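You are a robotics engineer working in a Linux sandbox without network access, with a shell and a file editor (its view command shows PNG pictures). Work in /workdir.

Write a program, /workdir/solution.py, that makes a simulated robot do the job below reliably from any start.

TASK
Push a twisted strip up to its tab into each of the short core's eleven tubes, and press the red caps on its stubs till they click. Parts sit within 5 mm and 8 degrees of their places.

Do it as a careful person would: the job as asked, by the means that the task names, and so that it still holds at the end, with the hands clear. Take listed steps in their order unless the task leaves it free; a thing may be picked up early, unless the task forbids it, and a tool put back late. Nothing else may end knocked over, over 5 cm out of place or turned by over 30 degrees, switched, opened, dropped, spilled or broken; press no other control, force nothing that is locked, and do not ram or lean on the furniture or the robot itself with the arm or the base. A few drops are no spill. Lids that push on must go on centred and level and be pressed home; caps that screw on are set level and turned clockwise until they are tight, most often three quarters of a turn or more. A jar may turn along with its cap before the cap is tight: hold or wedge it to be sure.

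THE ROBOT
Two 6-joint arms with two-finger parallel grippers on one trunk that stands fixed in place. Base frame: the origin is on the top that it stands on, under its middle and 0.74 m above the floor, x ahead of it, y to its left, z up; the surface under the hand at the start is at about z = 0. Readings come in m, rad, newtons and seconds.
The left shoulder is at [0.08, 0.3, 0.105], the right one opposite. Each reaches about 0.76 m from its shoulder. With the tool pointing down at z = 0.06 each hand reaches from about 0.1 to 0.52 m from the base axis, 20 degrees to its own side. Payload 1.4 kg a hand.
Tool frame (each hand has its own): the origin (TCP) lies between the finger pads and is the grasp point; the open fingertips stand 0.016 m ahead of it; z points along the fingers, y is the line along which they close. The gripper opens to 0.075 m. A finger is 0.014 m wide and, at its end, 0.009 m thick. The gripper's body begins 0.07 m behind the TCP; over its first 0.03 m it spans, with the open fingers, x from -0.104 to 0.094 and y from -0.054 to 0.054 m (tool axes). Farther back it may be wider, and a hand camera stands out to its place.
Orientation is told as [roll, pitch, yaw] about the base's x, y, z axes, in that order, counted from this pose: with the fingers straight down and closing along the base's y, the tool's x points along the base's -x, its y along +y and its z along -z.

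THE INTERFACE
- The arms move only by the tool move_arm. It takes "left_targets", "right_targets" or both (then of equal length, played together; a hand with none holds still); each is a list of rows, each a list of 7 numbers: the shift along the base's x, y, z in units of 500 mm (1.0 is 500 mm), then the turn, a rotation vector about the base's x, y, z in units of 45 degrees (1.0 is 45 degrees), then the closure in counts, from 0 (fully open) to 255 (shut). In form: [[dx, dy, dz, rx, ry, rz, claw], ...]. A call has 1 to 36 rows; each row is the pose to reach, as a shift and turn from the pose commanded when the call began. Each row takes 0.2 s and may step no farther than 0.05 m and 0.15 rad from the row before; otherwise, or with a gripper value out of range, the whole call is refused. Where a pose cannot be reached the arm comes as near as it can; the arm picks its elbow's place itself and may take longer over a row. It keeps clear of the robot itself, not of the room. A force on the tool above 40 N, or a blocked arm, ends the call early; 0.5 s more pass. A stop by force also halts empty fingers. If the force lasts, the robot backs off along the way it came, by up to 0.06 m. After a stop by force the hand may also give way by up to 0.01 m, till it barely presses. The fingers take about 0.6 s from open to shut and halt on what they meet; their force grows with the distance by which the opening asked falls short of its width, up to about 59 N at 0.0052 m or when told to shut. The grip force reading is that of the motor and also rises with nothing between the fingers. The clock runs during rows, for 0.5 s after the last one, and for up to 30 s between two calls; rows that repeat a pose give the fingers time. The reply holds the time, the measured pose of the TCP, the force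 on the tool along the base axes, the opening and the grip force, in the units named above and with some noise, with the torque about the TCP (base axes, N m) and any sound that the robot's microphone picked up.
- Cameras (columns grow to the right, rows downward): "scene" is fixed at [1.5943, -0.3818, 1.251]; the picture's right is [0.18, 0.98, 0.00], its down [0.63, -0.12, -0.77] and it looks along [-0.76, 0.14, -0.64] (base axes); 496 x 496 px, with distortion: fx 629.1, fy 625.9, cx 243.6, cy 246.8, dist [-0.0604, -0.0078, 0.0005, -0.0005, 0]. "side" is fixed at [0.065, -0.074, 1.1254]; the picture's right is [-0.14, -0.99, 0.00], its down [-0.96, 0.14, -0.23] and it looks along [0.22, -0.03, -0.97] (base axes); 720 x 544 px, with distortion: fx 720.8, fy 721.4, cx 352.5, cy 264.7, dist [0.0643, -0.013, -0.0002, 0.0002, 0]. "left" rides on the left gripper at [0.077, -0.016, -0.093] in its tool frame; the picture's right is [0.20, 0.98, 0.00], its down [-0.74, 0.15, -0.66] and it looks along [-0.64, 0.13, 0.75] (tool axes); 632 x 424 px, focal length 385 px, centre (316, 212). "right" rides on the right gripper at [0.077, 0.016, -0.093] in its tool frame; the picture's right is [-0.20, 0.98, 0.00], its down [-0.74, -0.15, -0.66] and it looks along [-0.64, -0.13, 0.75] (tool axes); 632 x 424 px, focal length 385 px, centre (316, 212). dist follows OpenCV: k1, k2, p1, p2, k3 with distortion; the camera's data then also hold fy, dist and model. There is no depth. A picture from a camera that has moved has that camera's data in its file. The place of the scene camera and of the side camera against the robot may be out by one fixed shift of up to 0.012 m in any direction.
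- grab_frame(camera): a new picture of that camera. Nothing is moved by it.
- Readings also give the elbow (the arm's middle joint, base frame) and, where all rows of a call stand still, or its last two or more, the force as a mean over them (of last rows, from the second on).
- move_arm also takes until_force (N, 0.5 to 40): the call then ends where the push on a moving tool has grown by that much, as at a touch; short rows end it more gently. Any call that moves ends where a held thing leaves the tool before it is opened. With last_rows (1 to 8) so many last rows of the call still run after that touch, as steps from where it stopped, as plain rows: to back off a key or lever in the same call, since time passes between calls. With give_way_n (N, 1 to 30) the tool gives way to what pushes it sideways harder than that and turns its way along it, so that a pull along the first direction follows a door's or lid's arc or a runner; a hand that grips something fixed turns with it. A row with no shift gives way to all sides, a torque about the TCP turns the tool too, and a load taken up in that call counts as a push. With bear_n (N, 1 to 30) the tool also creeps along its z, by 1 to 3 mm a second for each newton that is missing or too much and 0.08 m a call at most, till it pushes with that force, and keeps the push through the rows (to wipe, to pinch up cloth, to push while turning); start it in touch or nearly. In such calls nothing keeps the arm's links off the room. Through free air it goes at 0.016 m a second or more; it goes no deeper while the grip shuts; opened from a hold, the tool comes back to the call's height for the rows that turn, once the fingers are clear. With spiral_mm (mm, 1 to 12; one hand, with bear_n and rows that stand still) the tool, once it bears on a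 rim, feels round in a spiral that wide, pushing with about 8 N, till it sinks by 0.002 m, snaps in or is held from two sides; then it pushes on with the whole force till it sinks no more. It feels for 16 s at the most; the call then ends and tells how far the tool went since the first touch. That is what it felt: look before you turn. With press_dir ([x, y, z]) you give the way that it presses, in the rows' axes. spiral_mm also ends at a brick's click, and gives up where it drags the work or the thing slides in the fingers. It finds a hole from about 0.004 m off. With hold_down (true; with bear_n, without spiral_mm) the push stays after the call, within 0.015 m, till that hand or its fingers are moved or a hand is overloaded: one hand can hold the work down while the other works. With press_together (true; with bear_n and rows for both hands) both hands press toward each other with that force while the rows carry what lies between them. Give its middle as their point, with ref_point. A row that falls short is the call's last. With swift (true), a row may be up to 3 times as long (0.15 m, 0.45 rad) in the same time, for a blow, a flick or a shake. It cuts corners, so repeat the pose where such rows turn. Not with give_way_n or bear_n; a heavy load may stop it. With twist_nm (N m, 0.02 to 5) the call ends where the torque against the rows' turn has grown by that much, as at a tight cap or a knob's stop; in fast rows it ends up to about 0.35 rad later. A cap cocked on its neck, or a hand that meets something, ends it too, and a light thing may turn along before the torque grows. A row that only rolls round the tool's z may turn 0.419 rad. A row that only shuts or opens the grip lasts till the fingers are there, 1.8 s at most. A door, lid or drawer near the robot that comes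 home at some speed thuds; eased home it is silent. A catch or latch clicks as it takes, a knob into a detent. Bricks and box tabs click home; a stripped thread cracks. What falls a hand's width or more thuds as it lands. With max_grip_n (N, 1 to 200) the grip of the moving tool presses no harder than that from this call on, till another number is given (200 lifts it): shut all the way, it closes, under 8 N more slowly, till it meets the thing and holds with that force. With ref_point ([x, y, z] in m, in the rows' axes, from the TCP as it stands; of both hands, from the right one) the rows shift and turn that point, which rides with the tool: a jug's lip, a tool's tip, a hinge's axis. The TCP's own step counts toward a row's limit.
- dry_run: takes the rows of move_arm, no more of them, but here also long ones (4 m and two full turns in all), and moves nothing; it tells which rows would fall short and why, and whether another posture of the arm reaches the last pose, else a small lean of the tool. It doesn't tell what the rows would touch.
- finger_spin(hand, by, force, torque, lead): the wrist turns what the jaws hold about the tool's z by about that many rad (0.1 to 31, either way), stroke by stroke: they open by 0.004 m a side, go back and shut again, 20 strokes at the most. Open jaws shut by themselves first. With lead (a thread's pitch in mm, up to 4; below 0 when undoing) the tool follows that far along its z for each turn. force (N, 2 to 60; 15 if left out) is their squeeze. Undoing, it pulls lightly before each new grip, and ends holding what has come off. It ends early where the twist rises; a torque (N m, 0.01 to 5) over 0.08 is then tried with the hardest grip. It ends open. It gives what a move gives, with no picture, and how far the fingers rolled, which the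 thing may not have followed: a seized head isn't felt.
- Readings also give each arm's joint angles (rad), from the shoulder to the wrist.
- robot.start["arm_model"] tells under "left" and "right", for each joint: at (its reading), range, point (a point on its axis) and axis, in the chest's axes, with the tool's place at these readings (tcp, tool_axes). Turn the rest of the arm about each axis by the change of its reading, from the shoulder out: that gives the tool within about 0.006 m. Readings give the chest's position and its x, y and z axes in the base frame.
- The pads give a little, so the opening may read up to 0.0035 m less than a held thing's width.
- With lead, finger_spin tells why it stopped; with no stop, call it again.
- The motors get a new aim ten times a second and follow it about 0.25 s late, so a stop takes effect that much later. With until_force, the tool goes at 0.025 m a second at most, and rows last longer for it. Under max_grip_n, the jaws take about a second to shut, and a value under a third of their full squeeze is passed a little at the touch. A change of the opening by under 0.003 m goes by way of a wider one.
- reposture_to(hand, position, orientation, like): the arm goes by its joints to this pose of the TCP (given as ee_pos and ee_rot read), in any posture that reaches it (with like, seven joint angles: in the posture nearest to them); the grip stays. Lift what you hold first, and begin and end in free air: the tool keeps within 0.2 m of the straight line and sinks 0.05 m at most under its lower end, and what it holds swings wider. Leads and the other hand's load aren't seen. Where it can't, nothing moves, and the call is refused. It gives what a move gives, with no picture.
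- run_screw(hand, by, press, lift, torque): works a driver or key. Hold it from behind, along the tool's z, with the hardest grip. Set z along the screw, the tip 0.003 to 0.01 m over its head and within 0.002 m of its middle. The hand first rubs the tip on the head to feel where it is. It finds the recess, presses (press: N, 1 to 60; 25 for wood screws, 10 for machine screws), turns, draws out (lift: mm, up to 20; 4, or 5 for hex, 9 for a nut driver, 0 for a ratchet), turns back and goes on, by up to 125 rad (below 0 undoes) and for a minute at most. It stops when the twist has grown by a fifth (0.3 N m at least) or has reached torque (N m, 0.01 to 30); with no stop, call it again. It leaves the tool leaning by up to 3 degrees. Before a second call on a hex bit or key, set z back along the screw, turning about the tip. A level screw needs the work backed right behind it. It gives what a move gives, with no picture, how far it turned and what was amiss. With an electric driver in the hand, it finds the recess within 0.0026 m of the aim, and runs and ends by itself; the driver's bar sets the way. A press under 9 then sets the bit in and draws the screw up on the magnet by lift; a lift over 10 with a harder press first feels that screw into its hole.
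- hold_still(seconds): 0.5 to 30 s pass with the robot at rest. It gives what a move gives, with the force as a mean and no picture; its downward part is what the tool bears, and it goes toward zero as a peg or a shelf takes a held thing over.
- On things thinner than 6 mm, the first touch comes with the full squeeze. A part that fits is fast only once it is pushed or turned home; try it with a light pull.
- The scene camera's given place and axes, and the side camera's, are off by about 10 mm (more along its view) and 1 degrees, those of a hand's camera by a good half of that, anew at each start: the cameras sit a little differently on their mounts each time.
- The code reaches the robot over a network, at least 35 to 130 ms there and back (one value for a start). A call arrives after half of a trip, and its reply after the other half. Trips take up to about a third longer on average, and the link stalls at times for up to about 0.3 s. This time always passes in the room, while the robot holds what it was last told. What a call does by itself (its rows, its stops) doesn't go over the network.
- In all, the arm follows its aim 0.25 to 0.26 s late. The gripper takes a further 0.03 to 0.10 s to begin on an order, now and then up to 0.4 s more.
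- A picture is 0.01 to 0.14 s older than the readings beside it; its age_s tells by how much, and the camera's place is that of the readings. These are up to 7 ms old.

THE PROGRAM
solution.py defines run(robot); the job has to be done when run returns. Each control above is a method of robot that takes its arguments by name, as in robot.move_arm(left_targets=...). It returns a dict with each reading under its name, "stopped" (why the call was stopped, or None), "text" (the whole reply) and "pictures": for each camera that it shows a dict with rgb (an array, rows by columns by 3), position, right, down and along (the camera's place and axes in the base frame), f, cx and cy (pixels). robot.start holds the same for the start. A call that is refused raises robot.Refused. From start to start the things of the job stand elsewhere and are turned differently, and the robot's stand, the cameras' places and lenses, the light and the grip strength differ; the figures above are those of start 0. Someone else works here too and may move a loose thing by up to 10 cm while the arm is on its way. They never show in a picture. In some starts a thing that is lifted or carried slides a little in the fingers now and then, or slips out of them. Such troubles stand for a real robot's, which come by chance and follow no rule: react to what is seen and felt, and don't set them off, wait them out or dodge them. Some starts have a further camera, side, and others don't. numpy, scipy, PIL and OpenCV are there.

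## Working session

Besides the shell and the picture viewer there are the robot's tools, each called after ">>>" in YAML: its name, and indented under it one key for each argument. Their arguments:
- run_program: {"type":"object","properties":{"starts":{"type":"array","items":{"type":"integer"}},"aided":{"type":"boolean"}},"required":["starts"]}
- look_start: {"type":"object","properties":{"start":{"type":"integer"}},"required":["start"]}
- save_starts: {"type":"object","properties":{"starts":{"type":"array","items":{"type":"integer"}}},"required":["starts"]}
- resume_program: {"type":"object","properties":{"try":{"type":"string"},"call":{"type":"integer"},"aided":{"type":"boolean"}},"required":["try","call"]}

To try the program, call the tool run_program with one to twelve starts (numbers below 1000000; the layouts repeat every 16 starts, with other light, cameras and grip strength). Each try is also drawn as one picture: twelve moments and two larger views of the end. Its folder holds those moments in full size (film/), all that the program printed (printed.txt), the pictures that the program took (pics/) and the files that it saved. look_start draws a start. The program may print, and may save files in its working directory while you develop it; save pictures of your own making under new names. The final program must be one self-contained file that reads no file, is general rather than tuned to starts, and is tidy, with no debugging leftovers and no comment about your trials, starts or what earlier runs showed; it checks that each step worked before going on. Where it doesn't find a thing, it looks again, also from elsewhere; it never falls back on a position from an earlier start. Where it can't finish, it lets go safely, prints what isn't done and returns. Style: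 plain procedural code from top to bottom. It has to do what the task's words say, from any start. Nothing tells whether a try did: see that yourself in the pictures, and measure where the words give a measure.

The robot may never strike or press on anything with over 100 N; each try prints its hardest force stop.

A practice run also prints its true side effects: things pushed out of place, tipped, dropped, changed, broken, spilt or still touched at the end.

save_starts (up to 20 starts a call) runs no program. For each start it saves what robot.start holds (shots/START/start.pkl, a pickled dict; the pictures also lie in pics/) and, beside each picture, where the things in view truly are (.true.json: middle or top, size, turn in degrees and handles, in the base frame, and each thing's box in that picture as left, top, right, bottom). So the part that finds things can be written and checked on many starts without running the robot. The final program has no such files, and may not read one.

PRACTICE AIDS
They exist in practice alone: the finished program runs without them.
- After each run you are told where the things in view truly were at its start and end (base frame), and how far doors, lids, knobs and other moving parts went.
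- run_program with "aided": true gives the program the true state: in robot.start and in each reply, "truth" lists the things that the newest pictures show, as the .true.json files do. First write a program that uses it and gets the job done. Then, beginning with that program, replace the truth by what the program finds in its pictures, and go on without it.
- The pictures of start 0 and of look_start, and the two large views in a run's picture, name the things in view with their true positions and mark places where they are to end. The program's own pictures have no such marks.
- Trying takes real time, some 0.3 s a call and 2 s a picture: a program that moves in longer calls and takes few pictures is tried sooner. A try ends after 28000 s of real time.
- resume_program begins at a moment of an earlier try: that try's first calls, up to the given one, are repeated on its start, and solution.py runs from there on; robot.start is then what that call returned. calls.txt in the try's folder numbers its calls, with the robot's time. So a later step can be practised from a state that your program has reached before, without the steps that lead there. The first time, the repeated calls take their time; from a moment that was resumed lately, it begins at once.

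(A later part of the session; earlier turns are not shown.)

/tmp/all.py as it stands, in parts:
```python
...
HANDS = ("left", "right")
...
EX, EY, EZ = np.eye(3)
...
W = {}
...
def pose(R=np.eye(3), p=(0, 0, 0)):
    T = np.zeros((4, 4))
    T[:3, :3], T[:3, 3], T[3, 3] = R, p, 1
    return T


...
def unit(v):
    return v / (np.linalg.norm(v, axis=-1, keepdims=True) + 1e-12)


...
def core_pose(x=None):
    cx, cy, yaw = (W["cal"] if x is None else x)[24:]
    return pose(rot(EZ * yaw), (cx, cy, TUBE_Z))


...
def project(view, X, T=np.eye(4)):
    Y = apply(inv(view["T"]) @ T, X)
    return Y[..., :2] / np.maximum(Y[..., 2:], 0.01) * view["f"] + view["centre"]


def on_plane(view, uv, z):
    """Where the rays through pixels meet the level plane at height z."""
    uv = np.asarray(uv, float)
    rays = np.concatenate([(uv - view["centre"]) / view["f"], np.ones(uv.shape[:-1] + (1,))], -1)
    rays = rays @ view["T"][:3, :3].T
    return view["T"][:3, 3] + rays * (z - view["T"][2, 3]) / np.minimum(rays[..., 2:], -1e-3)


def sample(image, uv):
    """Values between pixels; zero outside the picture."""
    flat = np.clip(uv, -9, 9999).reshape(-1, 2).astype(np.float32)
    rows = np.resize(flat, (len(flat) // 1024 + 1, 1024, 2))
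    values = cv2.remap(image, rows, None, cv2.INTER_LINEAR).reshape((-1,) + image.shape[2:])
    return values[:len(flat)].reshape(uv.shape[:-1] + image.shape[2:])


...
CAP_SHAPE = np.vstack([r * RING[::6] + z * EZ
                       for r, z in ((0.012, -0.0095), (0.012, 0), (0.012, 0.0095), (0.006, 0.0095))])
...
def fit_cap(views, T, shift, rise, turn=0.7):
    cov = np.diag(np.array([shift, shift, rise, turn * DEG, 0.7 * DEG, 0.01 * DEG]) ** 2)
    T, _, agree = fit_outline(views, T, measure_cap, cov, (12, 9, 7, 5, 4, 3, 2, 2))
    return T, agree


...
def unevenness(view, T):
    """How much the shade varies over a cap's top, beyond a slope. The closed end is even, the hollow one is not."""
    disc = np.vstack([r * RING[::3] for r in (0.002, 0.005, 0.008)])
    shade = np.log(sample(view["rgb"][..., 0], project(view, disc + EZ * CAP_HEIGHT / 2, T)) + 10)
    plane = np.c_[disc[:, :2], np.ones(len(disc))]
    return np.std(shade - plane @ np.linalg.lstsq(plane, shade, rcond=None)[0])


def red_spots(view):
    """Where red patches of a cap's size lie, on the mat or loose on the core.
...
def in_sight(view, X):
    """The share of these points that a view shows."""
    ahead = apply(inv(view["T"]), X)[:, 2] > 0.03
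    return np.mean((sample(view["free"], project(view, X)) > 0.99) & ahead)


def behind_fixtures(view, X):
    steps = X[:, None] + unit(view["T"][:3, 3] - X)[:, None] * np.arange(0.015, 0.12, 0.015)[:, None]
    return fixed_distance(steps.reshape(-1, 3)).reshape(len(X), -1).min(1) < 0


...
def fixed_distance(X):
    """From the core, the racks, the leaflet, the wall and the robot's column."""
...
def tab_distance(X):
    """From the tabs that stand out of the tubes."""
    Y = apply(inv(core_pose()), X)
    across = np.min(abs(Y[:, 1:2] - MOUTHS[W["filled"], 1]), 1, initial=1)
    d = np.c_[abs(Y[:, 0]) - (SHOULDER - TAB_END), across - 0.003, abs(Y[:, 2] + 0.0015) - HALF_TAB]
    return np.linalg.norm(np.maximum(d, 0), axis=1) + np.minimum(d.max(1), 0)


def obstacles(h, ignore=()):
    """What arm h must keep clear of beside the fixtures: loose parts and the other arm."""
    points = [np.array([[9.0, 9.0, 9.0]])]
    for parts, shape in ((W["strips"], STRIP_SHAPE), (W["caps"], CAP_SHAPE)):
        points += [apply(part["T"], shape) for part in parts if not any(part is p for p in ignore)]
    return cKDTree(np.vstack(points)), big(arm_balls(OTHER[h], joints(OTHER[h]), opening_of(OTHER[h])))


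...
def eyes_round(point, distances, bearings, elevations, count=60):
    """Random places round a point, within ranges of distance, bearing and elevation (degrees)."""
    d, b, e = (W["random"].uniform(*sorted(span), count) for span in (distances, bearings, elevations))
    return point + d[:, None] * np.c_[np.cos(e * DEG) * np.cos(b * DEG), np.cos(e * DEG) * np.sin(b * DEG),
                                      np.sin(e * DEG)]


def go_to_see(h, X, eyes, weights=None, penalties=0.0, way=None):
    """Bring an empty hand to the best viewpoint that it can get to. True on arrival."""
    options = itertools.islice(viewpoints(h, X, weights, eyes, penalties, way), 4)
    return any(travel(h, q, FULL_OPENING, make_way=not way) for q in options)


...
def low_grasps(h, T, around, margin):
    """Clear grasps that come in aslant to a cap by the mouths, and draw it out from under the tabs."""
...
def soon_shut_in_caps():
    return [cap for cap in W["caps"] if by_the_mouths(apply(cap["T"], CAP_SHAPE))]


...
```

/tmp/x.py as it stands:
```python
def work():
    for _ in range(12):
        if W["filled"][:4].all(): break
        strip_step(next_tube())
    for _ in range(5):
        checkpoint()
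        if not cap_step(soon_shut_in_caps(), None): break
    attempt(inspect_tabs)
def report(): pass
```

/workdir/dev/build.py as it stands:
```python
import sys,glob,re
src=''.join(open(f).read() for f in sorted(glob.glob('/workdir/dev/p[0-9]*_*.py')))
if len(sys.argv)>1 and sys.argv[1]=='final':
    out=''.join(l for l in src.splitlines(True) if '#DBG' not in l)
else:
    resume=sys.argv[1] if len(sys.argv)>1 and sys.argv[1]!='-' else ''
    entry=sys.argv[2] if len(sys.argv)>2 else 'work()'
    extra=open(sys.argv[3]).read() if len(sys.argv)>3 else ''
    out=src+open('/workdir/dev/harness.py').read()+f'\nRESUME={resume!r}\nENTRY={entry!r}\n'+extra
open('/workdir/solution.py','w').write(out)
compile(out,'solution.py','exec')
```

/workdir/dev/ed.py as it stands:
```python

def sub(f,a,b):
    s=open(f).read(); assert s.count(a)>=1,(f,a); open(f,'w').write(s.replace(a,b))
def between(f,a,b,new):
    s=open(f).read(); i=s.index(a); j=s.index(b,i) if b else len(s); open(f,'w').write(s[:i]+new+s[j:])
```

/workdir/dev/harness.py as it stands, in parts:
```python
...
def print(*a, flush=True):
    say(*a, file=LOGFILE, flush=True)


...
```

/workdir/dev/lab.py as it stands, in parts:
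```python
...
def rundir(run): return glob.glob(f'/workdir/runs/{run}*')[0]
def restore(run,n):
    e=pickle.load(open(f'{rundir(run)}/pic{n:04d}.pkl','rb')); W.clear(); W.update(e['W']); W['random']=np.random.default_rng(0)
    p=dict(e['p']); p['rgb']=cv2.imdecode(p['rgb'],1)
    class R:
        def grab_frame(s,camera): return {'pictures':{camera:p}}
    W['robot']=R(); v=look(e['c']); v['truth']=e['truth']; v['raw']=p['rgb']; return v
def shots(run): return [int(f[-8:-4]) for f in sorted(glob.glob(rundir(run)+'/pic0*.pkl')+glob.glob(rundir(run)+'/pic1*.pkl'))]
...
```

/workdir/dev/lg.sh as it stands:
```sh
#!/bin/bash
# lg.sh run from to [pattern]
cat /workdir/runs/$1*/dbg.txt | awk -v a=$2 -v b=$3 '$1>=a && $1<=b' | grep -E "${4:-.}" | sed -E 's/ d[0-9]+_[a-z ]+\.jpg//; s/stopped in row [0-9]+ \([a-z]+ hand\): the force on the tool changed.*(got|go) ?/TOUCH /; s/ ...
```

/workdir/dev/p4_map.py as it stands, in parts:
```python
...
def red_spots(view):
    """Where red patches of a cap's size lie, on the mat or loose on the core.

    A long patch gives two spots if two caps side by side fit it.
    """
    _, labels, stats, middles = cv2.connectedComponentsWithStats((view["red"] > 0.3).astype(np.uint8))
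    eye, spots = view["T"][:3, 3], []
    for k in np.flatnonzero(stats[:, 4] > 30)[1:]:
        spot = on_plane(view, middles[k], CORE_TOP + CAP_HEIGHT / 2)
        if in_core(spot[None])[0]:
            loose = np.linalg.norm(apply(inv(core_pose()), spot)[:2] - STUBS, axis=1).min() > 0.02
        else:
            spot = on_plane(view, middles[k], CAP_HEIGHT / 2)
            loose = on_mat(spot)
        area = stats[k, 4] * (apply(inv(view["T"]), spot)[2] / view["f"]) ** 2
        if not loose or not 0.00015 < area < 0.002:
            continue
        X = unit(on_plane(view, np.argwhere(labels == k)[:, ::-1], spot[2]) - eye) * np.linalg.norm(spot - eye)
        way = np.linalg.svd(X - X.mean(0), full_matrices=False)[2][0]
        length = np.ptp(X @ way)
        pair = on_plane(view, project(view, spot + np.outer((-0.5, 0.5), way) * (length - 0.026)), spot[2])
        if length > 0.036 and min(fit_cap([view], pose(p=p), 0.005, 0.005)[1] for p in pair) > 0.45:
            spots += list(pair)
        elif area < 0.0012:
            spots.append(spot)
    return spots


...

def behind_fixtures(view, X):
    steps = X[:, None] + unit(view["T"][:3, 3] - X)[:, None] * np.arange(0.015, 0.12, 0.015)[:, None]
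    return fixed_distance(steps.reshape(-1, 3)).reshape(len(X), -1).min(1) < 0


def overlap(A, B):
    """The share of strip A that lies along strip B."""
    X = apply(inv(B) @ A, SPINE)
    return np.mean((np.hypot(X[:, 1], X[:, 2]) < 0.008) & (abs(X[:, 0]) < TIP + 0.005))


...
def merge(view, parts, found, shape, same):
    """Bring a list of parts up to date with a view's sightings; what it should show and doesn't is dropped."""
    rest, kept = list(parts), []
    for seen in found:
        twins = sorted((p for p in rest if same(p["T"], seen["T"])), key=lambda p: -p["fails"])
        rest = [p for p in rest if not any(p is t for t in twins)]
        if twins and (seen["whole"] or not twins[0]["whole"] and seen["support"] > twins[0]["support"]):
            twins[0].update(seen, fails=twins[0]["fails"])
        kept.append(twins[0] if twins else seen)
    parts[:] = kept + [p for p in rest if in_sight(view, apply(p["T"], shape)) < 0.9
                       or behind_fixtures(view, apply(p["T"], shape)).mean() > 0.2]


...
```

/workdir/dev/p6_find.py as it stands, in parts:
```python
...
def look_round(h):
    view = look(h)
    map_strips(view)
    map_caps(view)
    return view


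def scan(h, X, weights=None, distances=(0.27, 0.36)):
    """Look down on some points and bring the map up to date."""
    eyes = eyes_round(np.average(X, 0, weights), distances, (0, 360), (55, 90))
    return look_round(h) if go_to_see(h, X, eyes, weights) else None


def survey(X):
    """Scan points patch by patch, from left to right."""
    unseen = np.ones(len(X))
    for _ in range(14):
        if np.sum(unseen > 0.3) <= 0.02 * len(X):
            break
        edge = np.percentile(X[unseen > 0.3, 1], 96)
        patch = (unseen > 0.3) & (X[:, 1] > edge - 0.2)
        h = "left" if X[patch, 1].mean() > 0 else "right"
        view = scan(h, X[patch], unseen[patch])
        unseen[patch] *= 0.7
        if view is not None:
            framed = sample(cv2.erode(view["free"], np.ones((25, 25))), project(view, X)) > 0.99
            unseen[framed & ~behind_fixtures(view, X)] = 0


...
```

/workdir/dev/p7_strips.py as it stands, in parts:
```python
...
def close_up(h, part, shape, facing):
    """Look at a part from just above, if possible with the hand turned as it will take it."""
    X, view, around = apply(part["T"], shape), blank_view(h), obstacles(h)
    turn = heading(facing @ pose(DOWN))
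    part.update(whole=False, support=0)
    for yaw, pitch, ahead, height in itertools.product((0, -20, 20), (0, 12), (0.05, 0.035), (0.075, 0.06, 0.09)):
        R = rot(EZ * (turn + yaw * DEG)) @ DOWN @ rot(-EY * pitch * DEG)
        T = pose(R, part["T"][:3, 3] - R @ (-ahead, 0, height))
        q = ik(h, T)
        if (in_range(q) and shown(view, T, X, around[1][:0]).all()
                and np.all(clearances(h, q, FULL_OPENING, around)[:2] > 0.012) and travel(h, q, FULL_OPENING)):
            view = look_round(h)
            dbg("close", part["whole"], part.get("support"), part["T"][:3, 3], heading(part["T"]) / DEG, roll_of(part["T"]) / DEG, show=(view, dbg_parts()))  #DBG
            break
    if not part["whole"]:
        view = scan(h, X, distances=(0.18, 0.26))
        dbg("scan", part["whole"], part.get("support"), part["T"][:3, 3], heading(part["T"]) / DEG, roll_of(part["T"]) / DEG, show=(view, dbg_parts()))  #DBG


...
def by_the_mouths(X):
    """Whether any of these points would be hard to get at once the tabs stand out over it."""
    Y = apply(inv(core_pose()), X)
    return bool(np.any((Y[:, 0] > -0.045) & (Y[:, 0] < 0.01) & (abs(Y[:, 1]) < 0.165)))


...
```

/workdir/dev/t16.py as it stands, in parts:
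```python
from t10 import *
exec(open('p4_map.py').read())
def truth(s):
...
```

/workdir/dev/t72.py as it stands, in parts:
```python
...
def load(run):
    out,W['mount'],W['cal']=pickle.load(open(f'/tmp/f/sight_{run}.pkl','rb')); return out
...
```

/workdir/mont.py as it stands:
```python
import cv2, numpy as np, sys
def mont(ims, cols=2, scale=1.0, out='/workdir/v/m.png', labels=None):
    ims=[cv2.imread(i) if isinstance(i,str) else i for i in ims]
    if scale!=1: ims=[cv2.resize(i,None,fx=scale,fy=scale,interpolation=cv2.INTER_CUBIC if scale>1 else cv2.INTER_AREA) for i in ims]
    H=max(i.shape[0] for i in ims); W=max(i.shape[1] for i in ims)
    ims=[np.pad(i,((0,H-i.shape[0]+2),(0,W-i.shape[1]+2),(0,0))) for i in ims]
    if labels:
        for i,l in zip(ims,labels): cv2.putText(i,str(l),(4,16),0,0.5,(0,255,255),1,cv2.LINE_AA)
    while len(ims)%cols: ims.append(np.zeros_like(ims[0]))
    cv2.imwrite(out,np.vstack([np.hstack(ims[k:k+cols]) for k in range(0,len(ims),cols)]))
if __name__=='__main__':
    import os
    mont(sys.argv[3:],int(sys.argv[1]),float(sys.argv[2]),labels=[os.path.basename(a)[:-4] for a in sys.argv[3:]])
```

View /workdir/v/m.png

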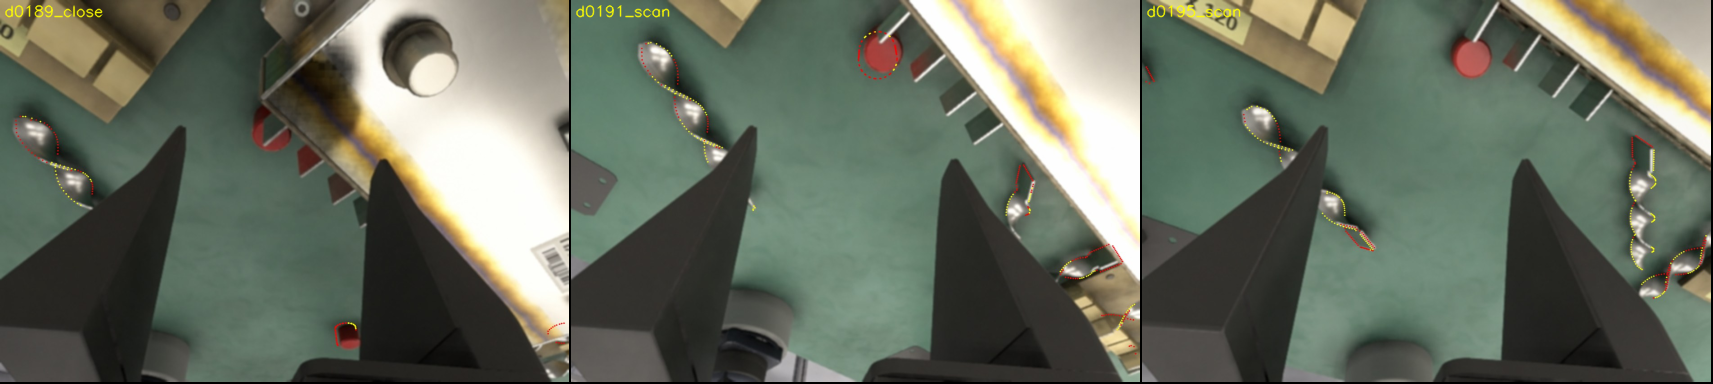

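```bash
cd /workdir/dev; cat > /tmp/a.py <<'EOF'
from lab import *
for n in (189,191,195):
    v=restore('040_start100',n)
    _, labels, stats, middles = cv2.connectedComponentsWithStats((v["red"] > 0.3).astype(np.uint8))
    print(n,v['T'][:3,3],core_pose()[:3,3],[c['T'][:3,3] for c in W['caps']])
    for k in np.flatnonzero(stats[:,4]>30)[1:]: print('  ',stats[k],on_plane(v,middles[k],0.0765),on_plane(v,middles[k],0.0095))
    print('  spots',red_spots(v))
    for s in red_spots(v):
        T,a=fit_cap([v],pose(p=s),0.005,0.005); print('   ',T[:3,3],a,unevenness(v,T))
s=pickle.load(open(sorted(glob.glob(rundir('040_start101')+'/state*'))[-1],'rb')); W.update(s)
c=soon_shut_in_caps()[0]; print(c,core_pose()[:3,3],[s['T'][:3,3] for s in W['strips']])
for h in HANDS:
    for m in (0.003,-0.002,-9):
        g=list(low_grasps(h,c['T'],obstacles(h,[c]),m)); print(h,m,[x['info'] for x in g])
EOF
PYTHONPATH=.:$PYTHONPATH python /tmp/a.py
```

```text
189 [0.409 0.196 0.199] [ 0.356 -0.01   0.045] [array([ 0.194, -0.141,  0.01 ]), array([0.329, 0.117, 0.01 ])]
   [281 118  19  45 365] [0.354 0.149 0.077] [0.323 0.123 0.01 ]
   [295 146  27  20 191] [0.353 0.137 0.076] [0.322 0.105 0.01 ]
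   [333 163  20  25 282] [0.357 0.123 0.077] [0.328 0.083 0.01 ]
   [377 362  21  25 425] [ 0.271 -0.024  0.076] [ 0.195 -0.144  0.01 ]
  spots [array([ 0.195, -0.144,  0.01 ])]
    [ 0.195 -0.145  0.01 ] 1.0 0.02734476062137331
191 [0.37  0.173 0.238] [ 0.356 -0.01   0.045] [array([ 0.194, -0.141,  0.01 ])]
   [327  37  34  42 785] [0.336 0.133 0.077] [0.321 0.116 0.01 ]
  spots [array([0.321, 0.116, 0.01 ])]
    [0.326 0.116 0.007] 0.8108108108108109 0.04205533332958896
195 [0.341 0.177 0.246] [ 0.356 -0.01   0.045] [array([ 0.194, -0.141,  0.01 ])]
   [346  44  21  41 191] [0.328 0.138 0.077] [0.324 0.123 0.01 ]
  spots []
{'T': array([[ 1.   , -0.   , -0.   ,  0.293],
       [-0.   ,  1.   , -0.001,  0.183],
       [ 0.   ,  0.001,  1.   ,  0.01 ],
       [ 0.   ,  0.   ,  0.   ,  1.   ]]), 'lift': np.float64(-0.0007704521708271315), 'fails': 0, 'support': np.float64(1.01), 'whole': np.True_} [0.32  0.099 0.045] [array([ 0.214, -0.135,  0.021]), array([0.2  , 0.052, 0.01 ]), array([0.188, 0.243, 0.009]), array([ 0.383, -0.128,  0.023]), array([0.314, 0.485, 0.03 ]), array([0.192, 0.417, 0.009]), array([ 0.324, -0.348,  0.011]), array([ 0.323, -0.255,  0.03 ])]
left 0.003 []
left -0.002 [(-30, -165, 0.036, 0.004)]
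left -9 [(-30, -165, 0.036, 0.004)]
right 0.003 []
right -0.002 []
right -9 []
```

```bash
cd /workdir/dev; cat > /tmp/a.py <<'EOF'
from lab import *
import random
random.seed(1)
runs=[os.path.basename(d) for d in sorted(glob.glob('/workdir/runs/03[456]_start*')+glob.glob('/workdir/runs/040_*'))]
ths=(0.3,0.22,0.15,0.1,0.06)
res={t:[0,0,0] for t in ths}; low=[]; fals={t:[] for t in ths}; miss={t:[] for t in ths}
for r in runs:
    ns=shots(r); ns=[n for n in ns if n>30]
    for n in random.sample(ns,min(len(ns),45)):
        try: v=restore(r,n)
        except Exception as e: continue
        caps=[np.array(t['centre']) for t in v['truth'] or [] if t['name'][0]=='r']
        off=core_pose()[:3,3]*(1,0,0)-(0.31 if core_pose()[0,3]<0.335 else 0.36)*EX
        red=v['red'].copy()
        for t in ths:
            v['red']=red*0.3/t; sp=red_spots(v)
            for c in caps:
                X=c+off+CAP_SHAPE*1.5
                if c[2]<0.02 and in_sight(v,X)==1 and not behind_fixtures(v,X).any() and np.linalg.norm(c-v['T'][:3,3])<0.42:
                    ok=any(np.linalg.norm((s-c-off)[:2])<0.02 for s in sp); res[t][0]+=1; res[t][1]+=not ok
                    if not ok: miss[t].append((r[1:3]+r[9:],n))
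            for s in sp:
                if not any(np.linalg.norm((s-c-off)[:2])<0.03 for c in caps) and v['T'][2,2]<-0.6: res[t][2]+=1; fals[t].append((r[1:3]+r[9:],n,s.round(2).tolist()))
print(res)
for t in (0.3,0.15,0.06): print(t,miss[t][:8],fals[t][:8])
EOF
PYTHONPATH=.:$PYTHONPATH timeout 570 python /tmp/a.py
```

```text
{0.3: [501, 12, 27], 0.22: [501, 7, 30], 0.15: [501, 4, 32], 0.1: [501, 4, 30], 0.06: [501, 4, 34]}
0.3 [('3431', 347), ('3441', 491), ('3535', 246), ('3542', 465), ('3647', 33), ('3669', 565), ('40100', 201), ('40100', 195)] [('3426', 645, [0.4, -0.25, 0.08]), ('3430', 585, [0.49, -0.27, 0.01]), ('3441', 564, [0.45, 0.29, 0.08]), ('3443', 632, [0.46, -0.29, 0.08]), ('3443', 631, [0.52, -0.38, 0.01]), ('3443', 631, [0.54, -0.4, 0.01]), ('3534', 669, [0.52, -0.34, 0.01]), ('3542', 880, [0.37, 0.0, 0.08])]
0.15 [('3431', 347), ('3535', 246), ('3669', 565), ('40100', 141)] [('3426', 645, [0.4, -0.25, 0.08]), ('3430', 585, [0.49, -0.27, 0.01]), ('3433', 582, [0.53, 0.11, 0.01]), ('3433', 582, [0.56, 0.14, 0.01]), ('3433', 582, [0.37, 0.0, 0.08]), ('3438', 1120, [0.53, -0.37, 0.01]), ('3438', 1120, [0.56, -0.4, 0.01]), ('3438', 1093, [0.41, -0.05, 0.08])]
0.06 [('3431', 347), ('3535', 246), ('3669', 565), ('40100', 141)] [('3426', 645, [0.4, -0.25, 0.08]), ('3430', 585, [0.49, -0.27, 0.01]), ('3433', 582, [0.53, 0.11, 0.01]), ('3433', 582, [0.56, 0.15, 0.01]), ('3433', 582, [0.37, 0.0, 0.08]), ('3438', 1120, [0.53, -0.37, 0.01]), ('3438', 1120, [0.56, -0.4, 0.01]), ('3438', 1120, [0.36, -0.25, 0.08])]
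```

```bash
cd /workdir/dev; cat > /tmp/a.py <<'EOF'
from lab import *
ims=[]
for r,n in (('034_start31',347),('035_start35',246),('036_start69',565),('040_start100',141),('034_start33',582),('034_start38',1093)):
    v=restore(r,n); im=np.ascontiguousarray(v['raw'][:,:,::-1]); 
    for c in cv2.findContours((v['red']>0.15).astype(np.uint8),0,1)[0]: cv2.drawContours(im,[c],0,(0,255,255),1)
    for t in v['truth']:
        if t['name'][0]=='r': cv2.circle(im,tuple(project(v,np.array(t['centre'])).astype(int).tolist()),30,(255,255,0),1)
    f=f'/tmp/m{r}.png'; cv2.imwrite(f,im); ims.append(f)
print(' '.join(ims))
EOF
python /workdir/mont.py 3 0.7 $(PYTHONPATH=.:$PYTHONPATH python /tmp/a.py)
```

```text
(no output)
```

View /workdir/v/m.png

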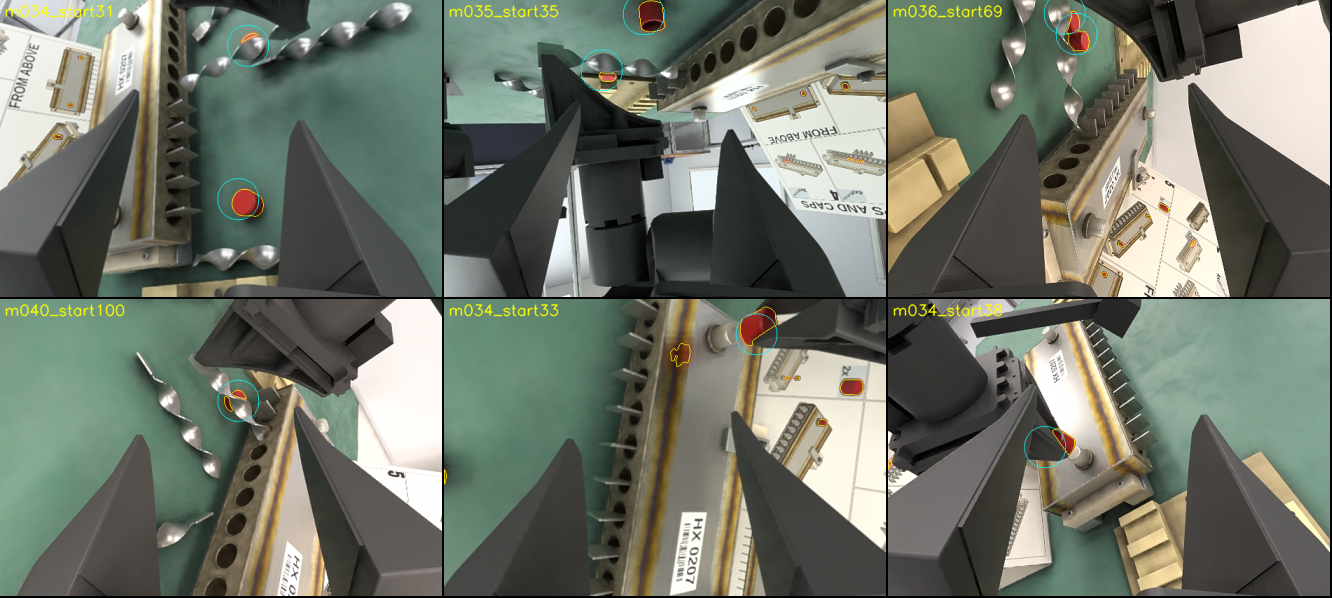

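```bash
cd /workdir/dev; cat > /tmp/e1.py <<'EOF'
from ed import *
sub('p4_map.py','(view["red"] > 0.3).astype(np.uint8))','(view["red"] > 0.15).astype(np.uint8))')
sub('p4_map.py','np.flatnonzero(stats[:, 4] > 30)[1:]:','np.flatnonzero(np.bincount(labels[view["red"] > 0.3]) > 15):')
between('p4_map.py','def behind_fixtures','def overlap','''def hidden_from(eye, X):
    """Which points lie behind fixtures or tabs."""
    steps = np.vstack(X[:, None] + unit(eye - X)[:, None] * np.arange(0.015, 0.12, 0.015)[:, None])
    return np.minimum(fixed_distance(steps), tab_distance(steps) - 0.003).reshape(len(X), -1).min(1) < 0


''')
sub('p4_map.py','behind_fixtures(view, apply','hidden_from(view["T"][:3, 3], apply')
sub('p6_find.py','behind_fixtures(view, X)','hidden_from(view["T"][:3, 3], X)')
between('p6_find.py','def scan(','def survey','''def scan(h, X, weights=None, distances=(0.27, 0.36), lowest=55):
    """Look down on some points and bring the map up to date."""
    eyes = eyes_round(np.average(X, 0, weights), distances, (0, 360), (lowest, 90))
    penalties = [np.average(hidden_from(eye, X), 0, weights) for eye in eyes]
    return look_round(h) if go_to_see(h, X, eyes, weights, penalties) else None


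''')
sub('p7_strips.py','''        view = scan(h, X, distances=(0.18, 0.26))
''','''        view = scan(h, X, distances=(0.18, 0.26), lowest=40 if by_the_mouths(X) else 55)
''')
EOF
PYTHONPATH=.:$PYTHONPATH python /tmp/e1.py; sed -n '/^def close_up/,/^def is_clear/p' p7_strips.py | grep -n "view = " ; python build.py - 'work()' /tmp/x.py
```

```text
12:            view = look_round(h)
16:        view = scan(h, X, distances=(0.18, 0.26), lowest=40 if by_the_mouths(X) else 55)
```

>>> run_program:
  starts: [100]
  aided: true

```text
start 100: the program ran to its end; ended at 440 s after 247 calls; force stops 0; side effects: none; picture: runs/041_start100/film.png
truly, at the start (base frame, m): tabbed strip middle [0.359, 0.377, 0.03], turned 0.0 degrees; tabbed strip middle [0.359, 0.344, 0.03], turned 0.0 degrees; tabbed strip middle [0.326, 0.483, 0.009], turned 49.0 degrees; tabbed strip middle [0.216, 0.361, 0.009], turned 91.0 degrees; tabbed strip middle [0.281, 0.038, 0.009], turned -15.0 degrees; tabbed strip middle [0.191, 0.169, 0.009], turned 61.0 degrees; tabbed strip middle [0.291, -0.174, 0.01], turned -178.0 degrees; tabbed strip middle [0.359, -0.257, 0.03], turned 0.0 degrees; tabbed strip middle [0.303, -0.083, 0.01], turned -129.0 degrees; tabbed strip middle [0.347, -0.412, 0.01], turned 6.0 degrees; tabbed strip middle [0.359, -0.356, 0.03], turned 0.0 degrees; red dust cap middle [0.33, 0.121, 0.01], turned -37.0 degrees; red dust cap middle [0.2, -0.138, 0.01], turned 11.0 degrees; leaflet middle [0.639, -0.005, 0.133], turned -90.0 degrees
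truly, at the end (base frame, m): tabbed strip middle [0.409, 0.135, 0.043], turned 0.0 degrees; tabbed strip middle [0.409, 0.079, 0.043], turned 0.0 degrees; tabbed strip middle [0.406, 0.107, 0.043], turned 0.0 degrees; tabbed strip middle [0.216, 0.361, 0.009], turned 91.0 degrees; tabbed strip middle [0.409, 0.052, 0.043], turned 0.0 degrees; tabbed strip middle [0.191, 0.169, 0.009], turned 61.0 degrees; tabbed strip middle [0.291, -0.174, 0.01], turned -178.0 degrees; tabbed strip middle [0.359, -0.257, 0.03], turned 0.0 degrees; tabbed strip middle [0.303, -0.083, 0.01], turned -129.0 degrees; tabbed strip middle [0.347, -0.412, 0.01], turned 6.0 degrees; tabbed strip middle [0.359, -0.356, 0.03], turned 0.0 degrees; red dust cap middle [0.189, -0.013, 0.01], turned 128.0 degrees; red dust cap middle [0.2, -0.138, 0.01], turned 11.0 degrees
```

```bash
cd /workdir/dev; for r in 041_start100; do n=$(grep -m1 "chose cap" /workdir/runs/$r/dbg.txt | cut -d' ' -f1); W=130 ./lg.sh $r ${n:-9999} 9999 | grep -v "head pan" | head -26; echo; done
```

```text
221 tab True 0.8294 [0.6,0.8,-1.5,0.0,-0.0,-0.0] [(0.409, 0.043, 180)]
221 sim 390.6 real 278 cpu 56
221 chose cap None left [0.328,0.117,0.01] True 
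223 close False 0 [0.328,0.117,0.01] 1.359e-05 -0.01939
225 scan True 0.8884 [0.326,0.114,0.01] -0.000439 0.1273
225 plan 0.0001842 (-20, -165, 0.036, 0) True 
228 down 0.2869 [0.614,0.342,0.248] [-1.3, -0.3, 0.0] 
229 at grasp [0.334,0.097,-0.657,0.125,-0.054,-0.015] 
230 shut 0.0227 53.4 True [0.3,0.7,-1.0,-0.0,-0.6,-0.1] 
234 down 2.959 [-3.4,0.4,0.0] [2.9, -0.8, 8.6] 
235 laid [0.184,-0.015,0.009] -0.1633 0 0.0227 
237 sim 423.3 real 301 cpu 60
237 sim 423.3 real 301 cpu 60
239 tab True 0.801 [0.3,1.2,-1.3,1.5,0.0,0.0] [(0.409, 0.043, 2)]
239 sim 425.7 real 304 cpu 62
241 tab True 0.9579 [-2.3,0.0,-1.4,0.0,-0.0,-0.0] [(0.406, 0.043, 180)]
241 sim 428.1 real 307 cpu 63
243 tab True 0.8831 [0.1,0.0,-1.4,-0.0,-0.0,-0.0] [(0.409, 0.043, 0)]
243 sim 430.3 real 310 cpu 64
245 tab True 0.863 [0.2,0.8,-1.4,0.2,-0.0,-0.1] [(0.409, 0.043, 180)]
247 sim 439.9 real 316 cpu 65
```

```bash
cd /workdir/dev; python build.py
```

```text
(no output)
```

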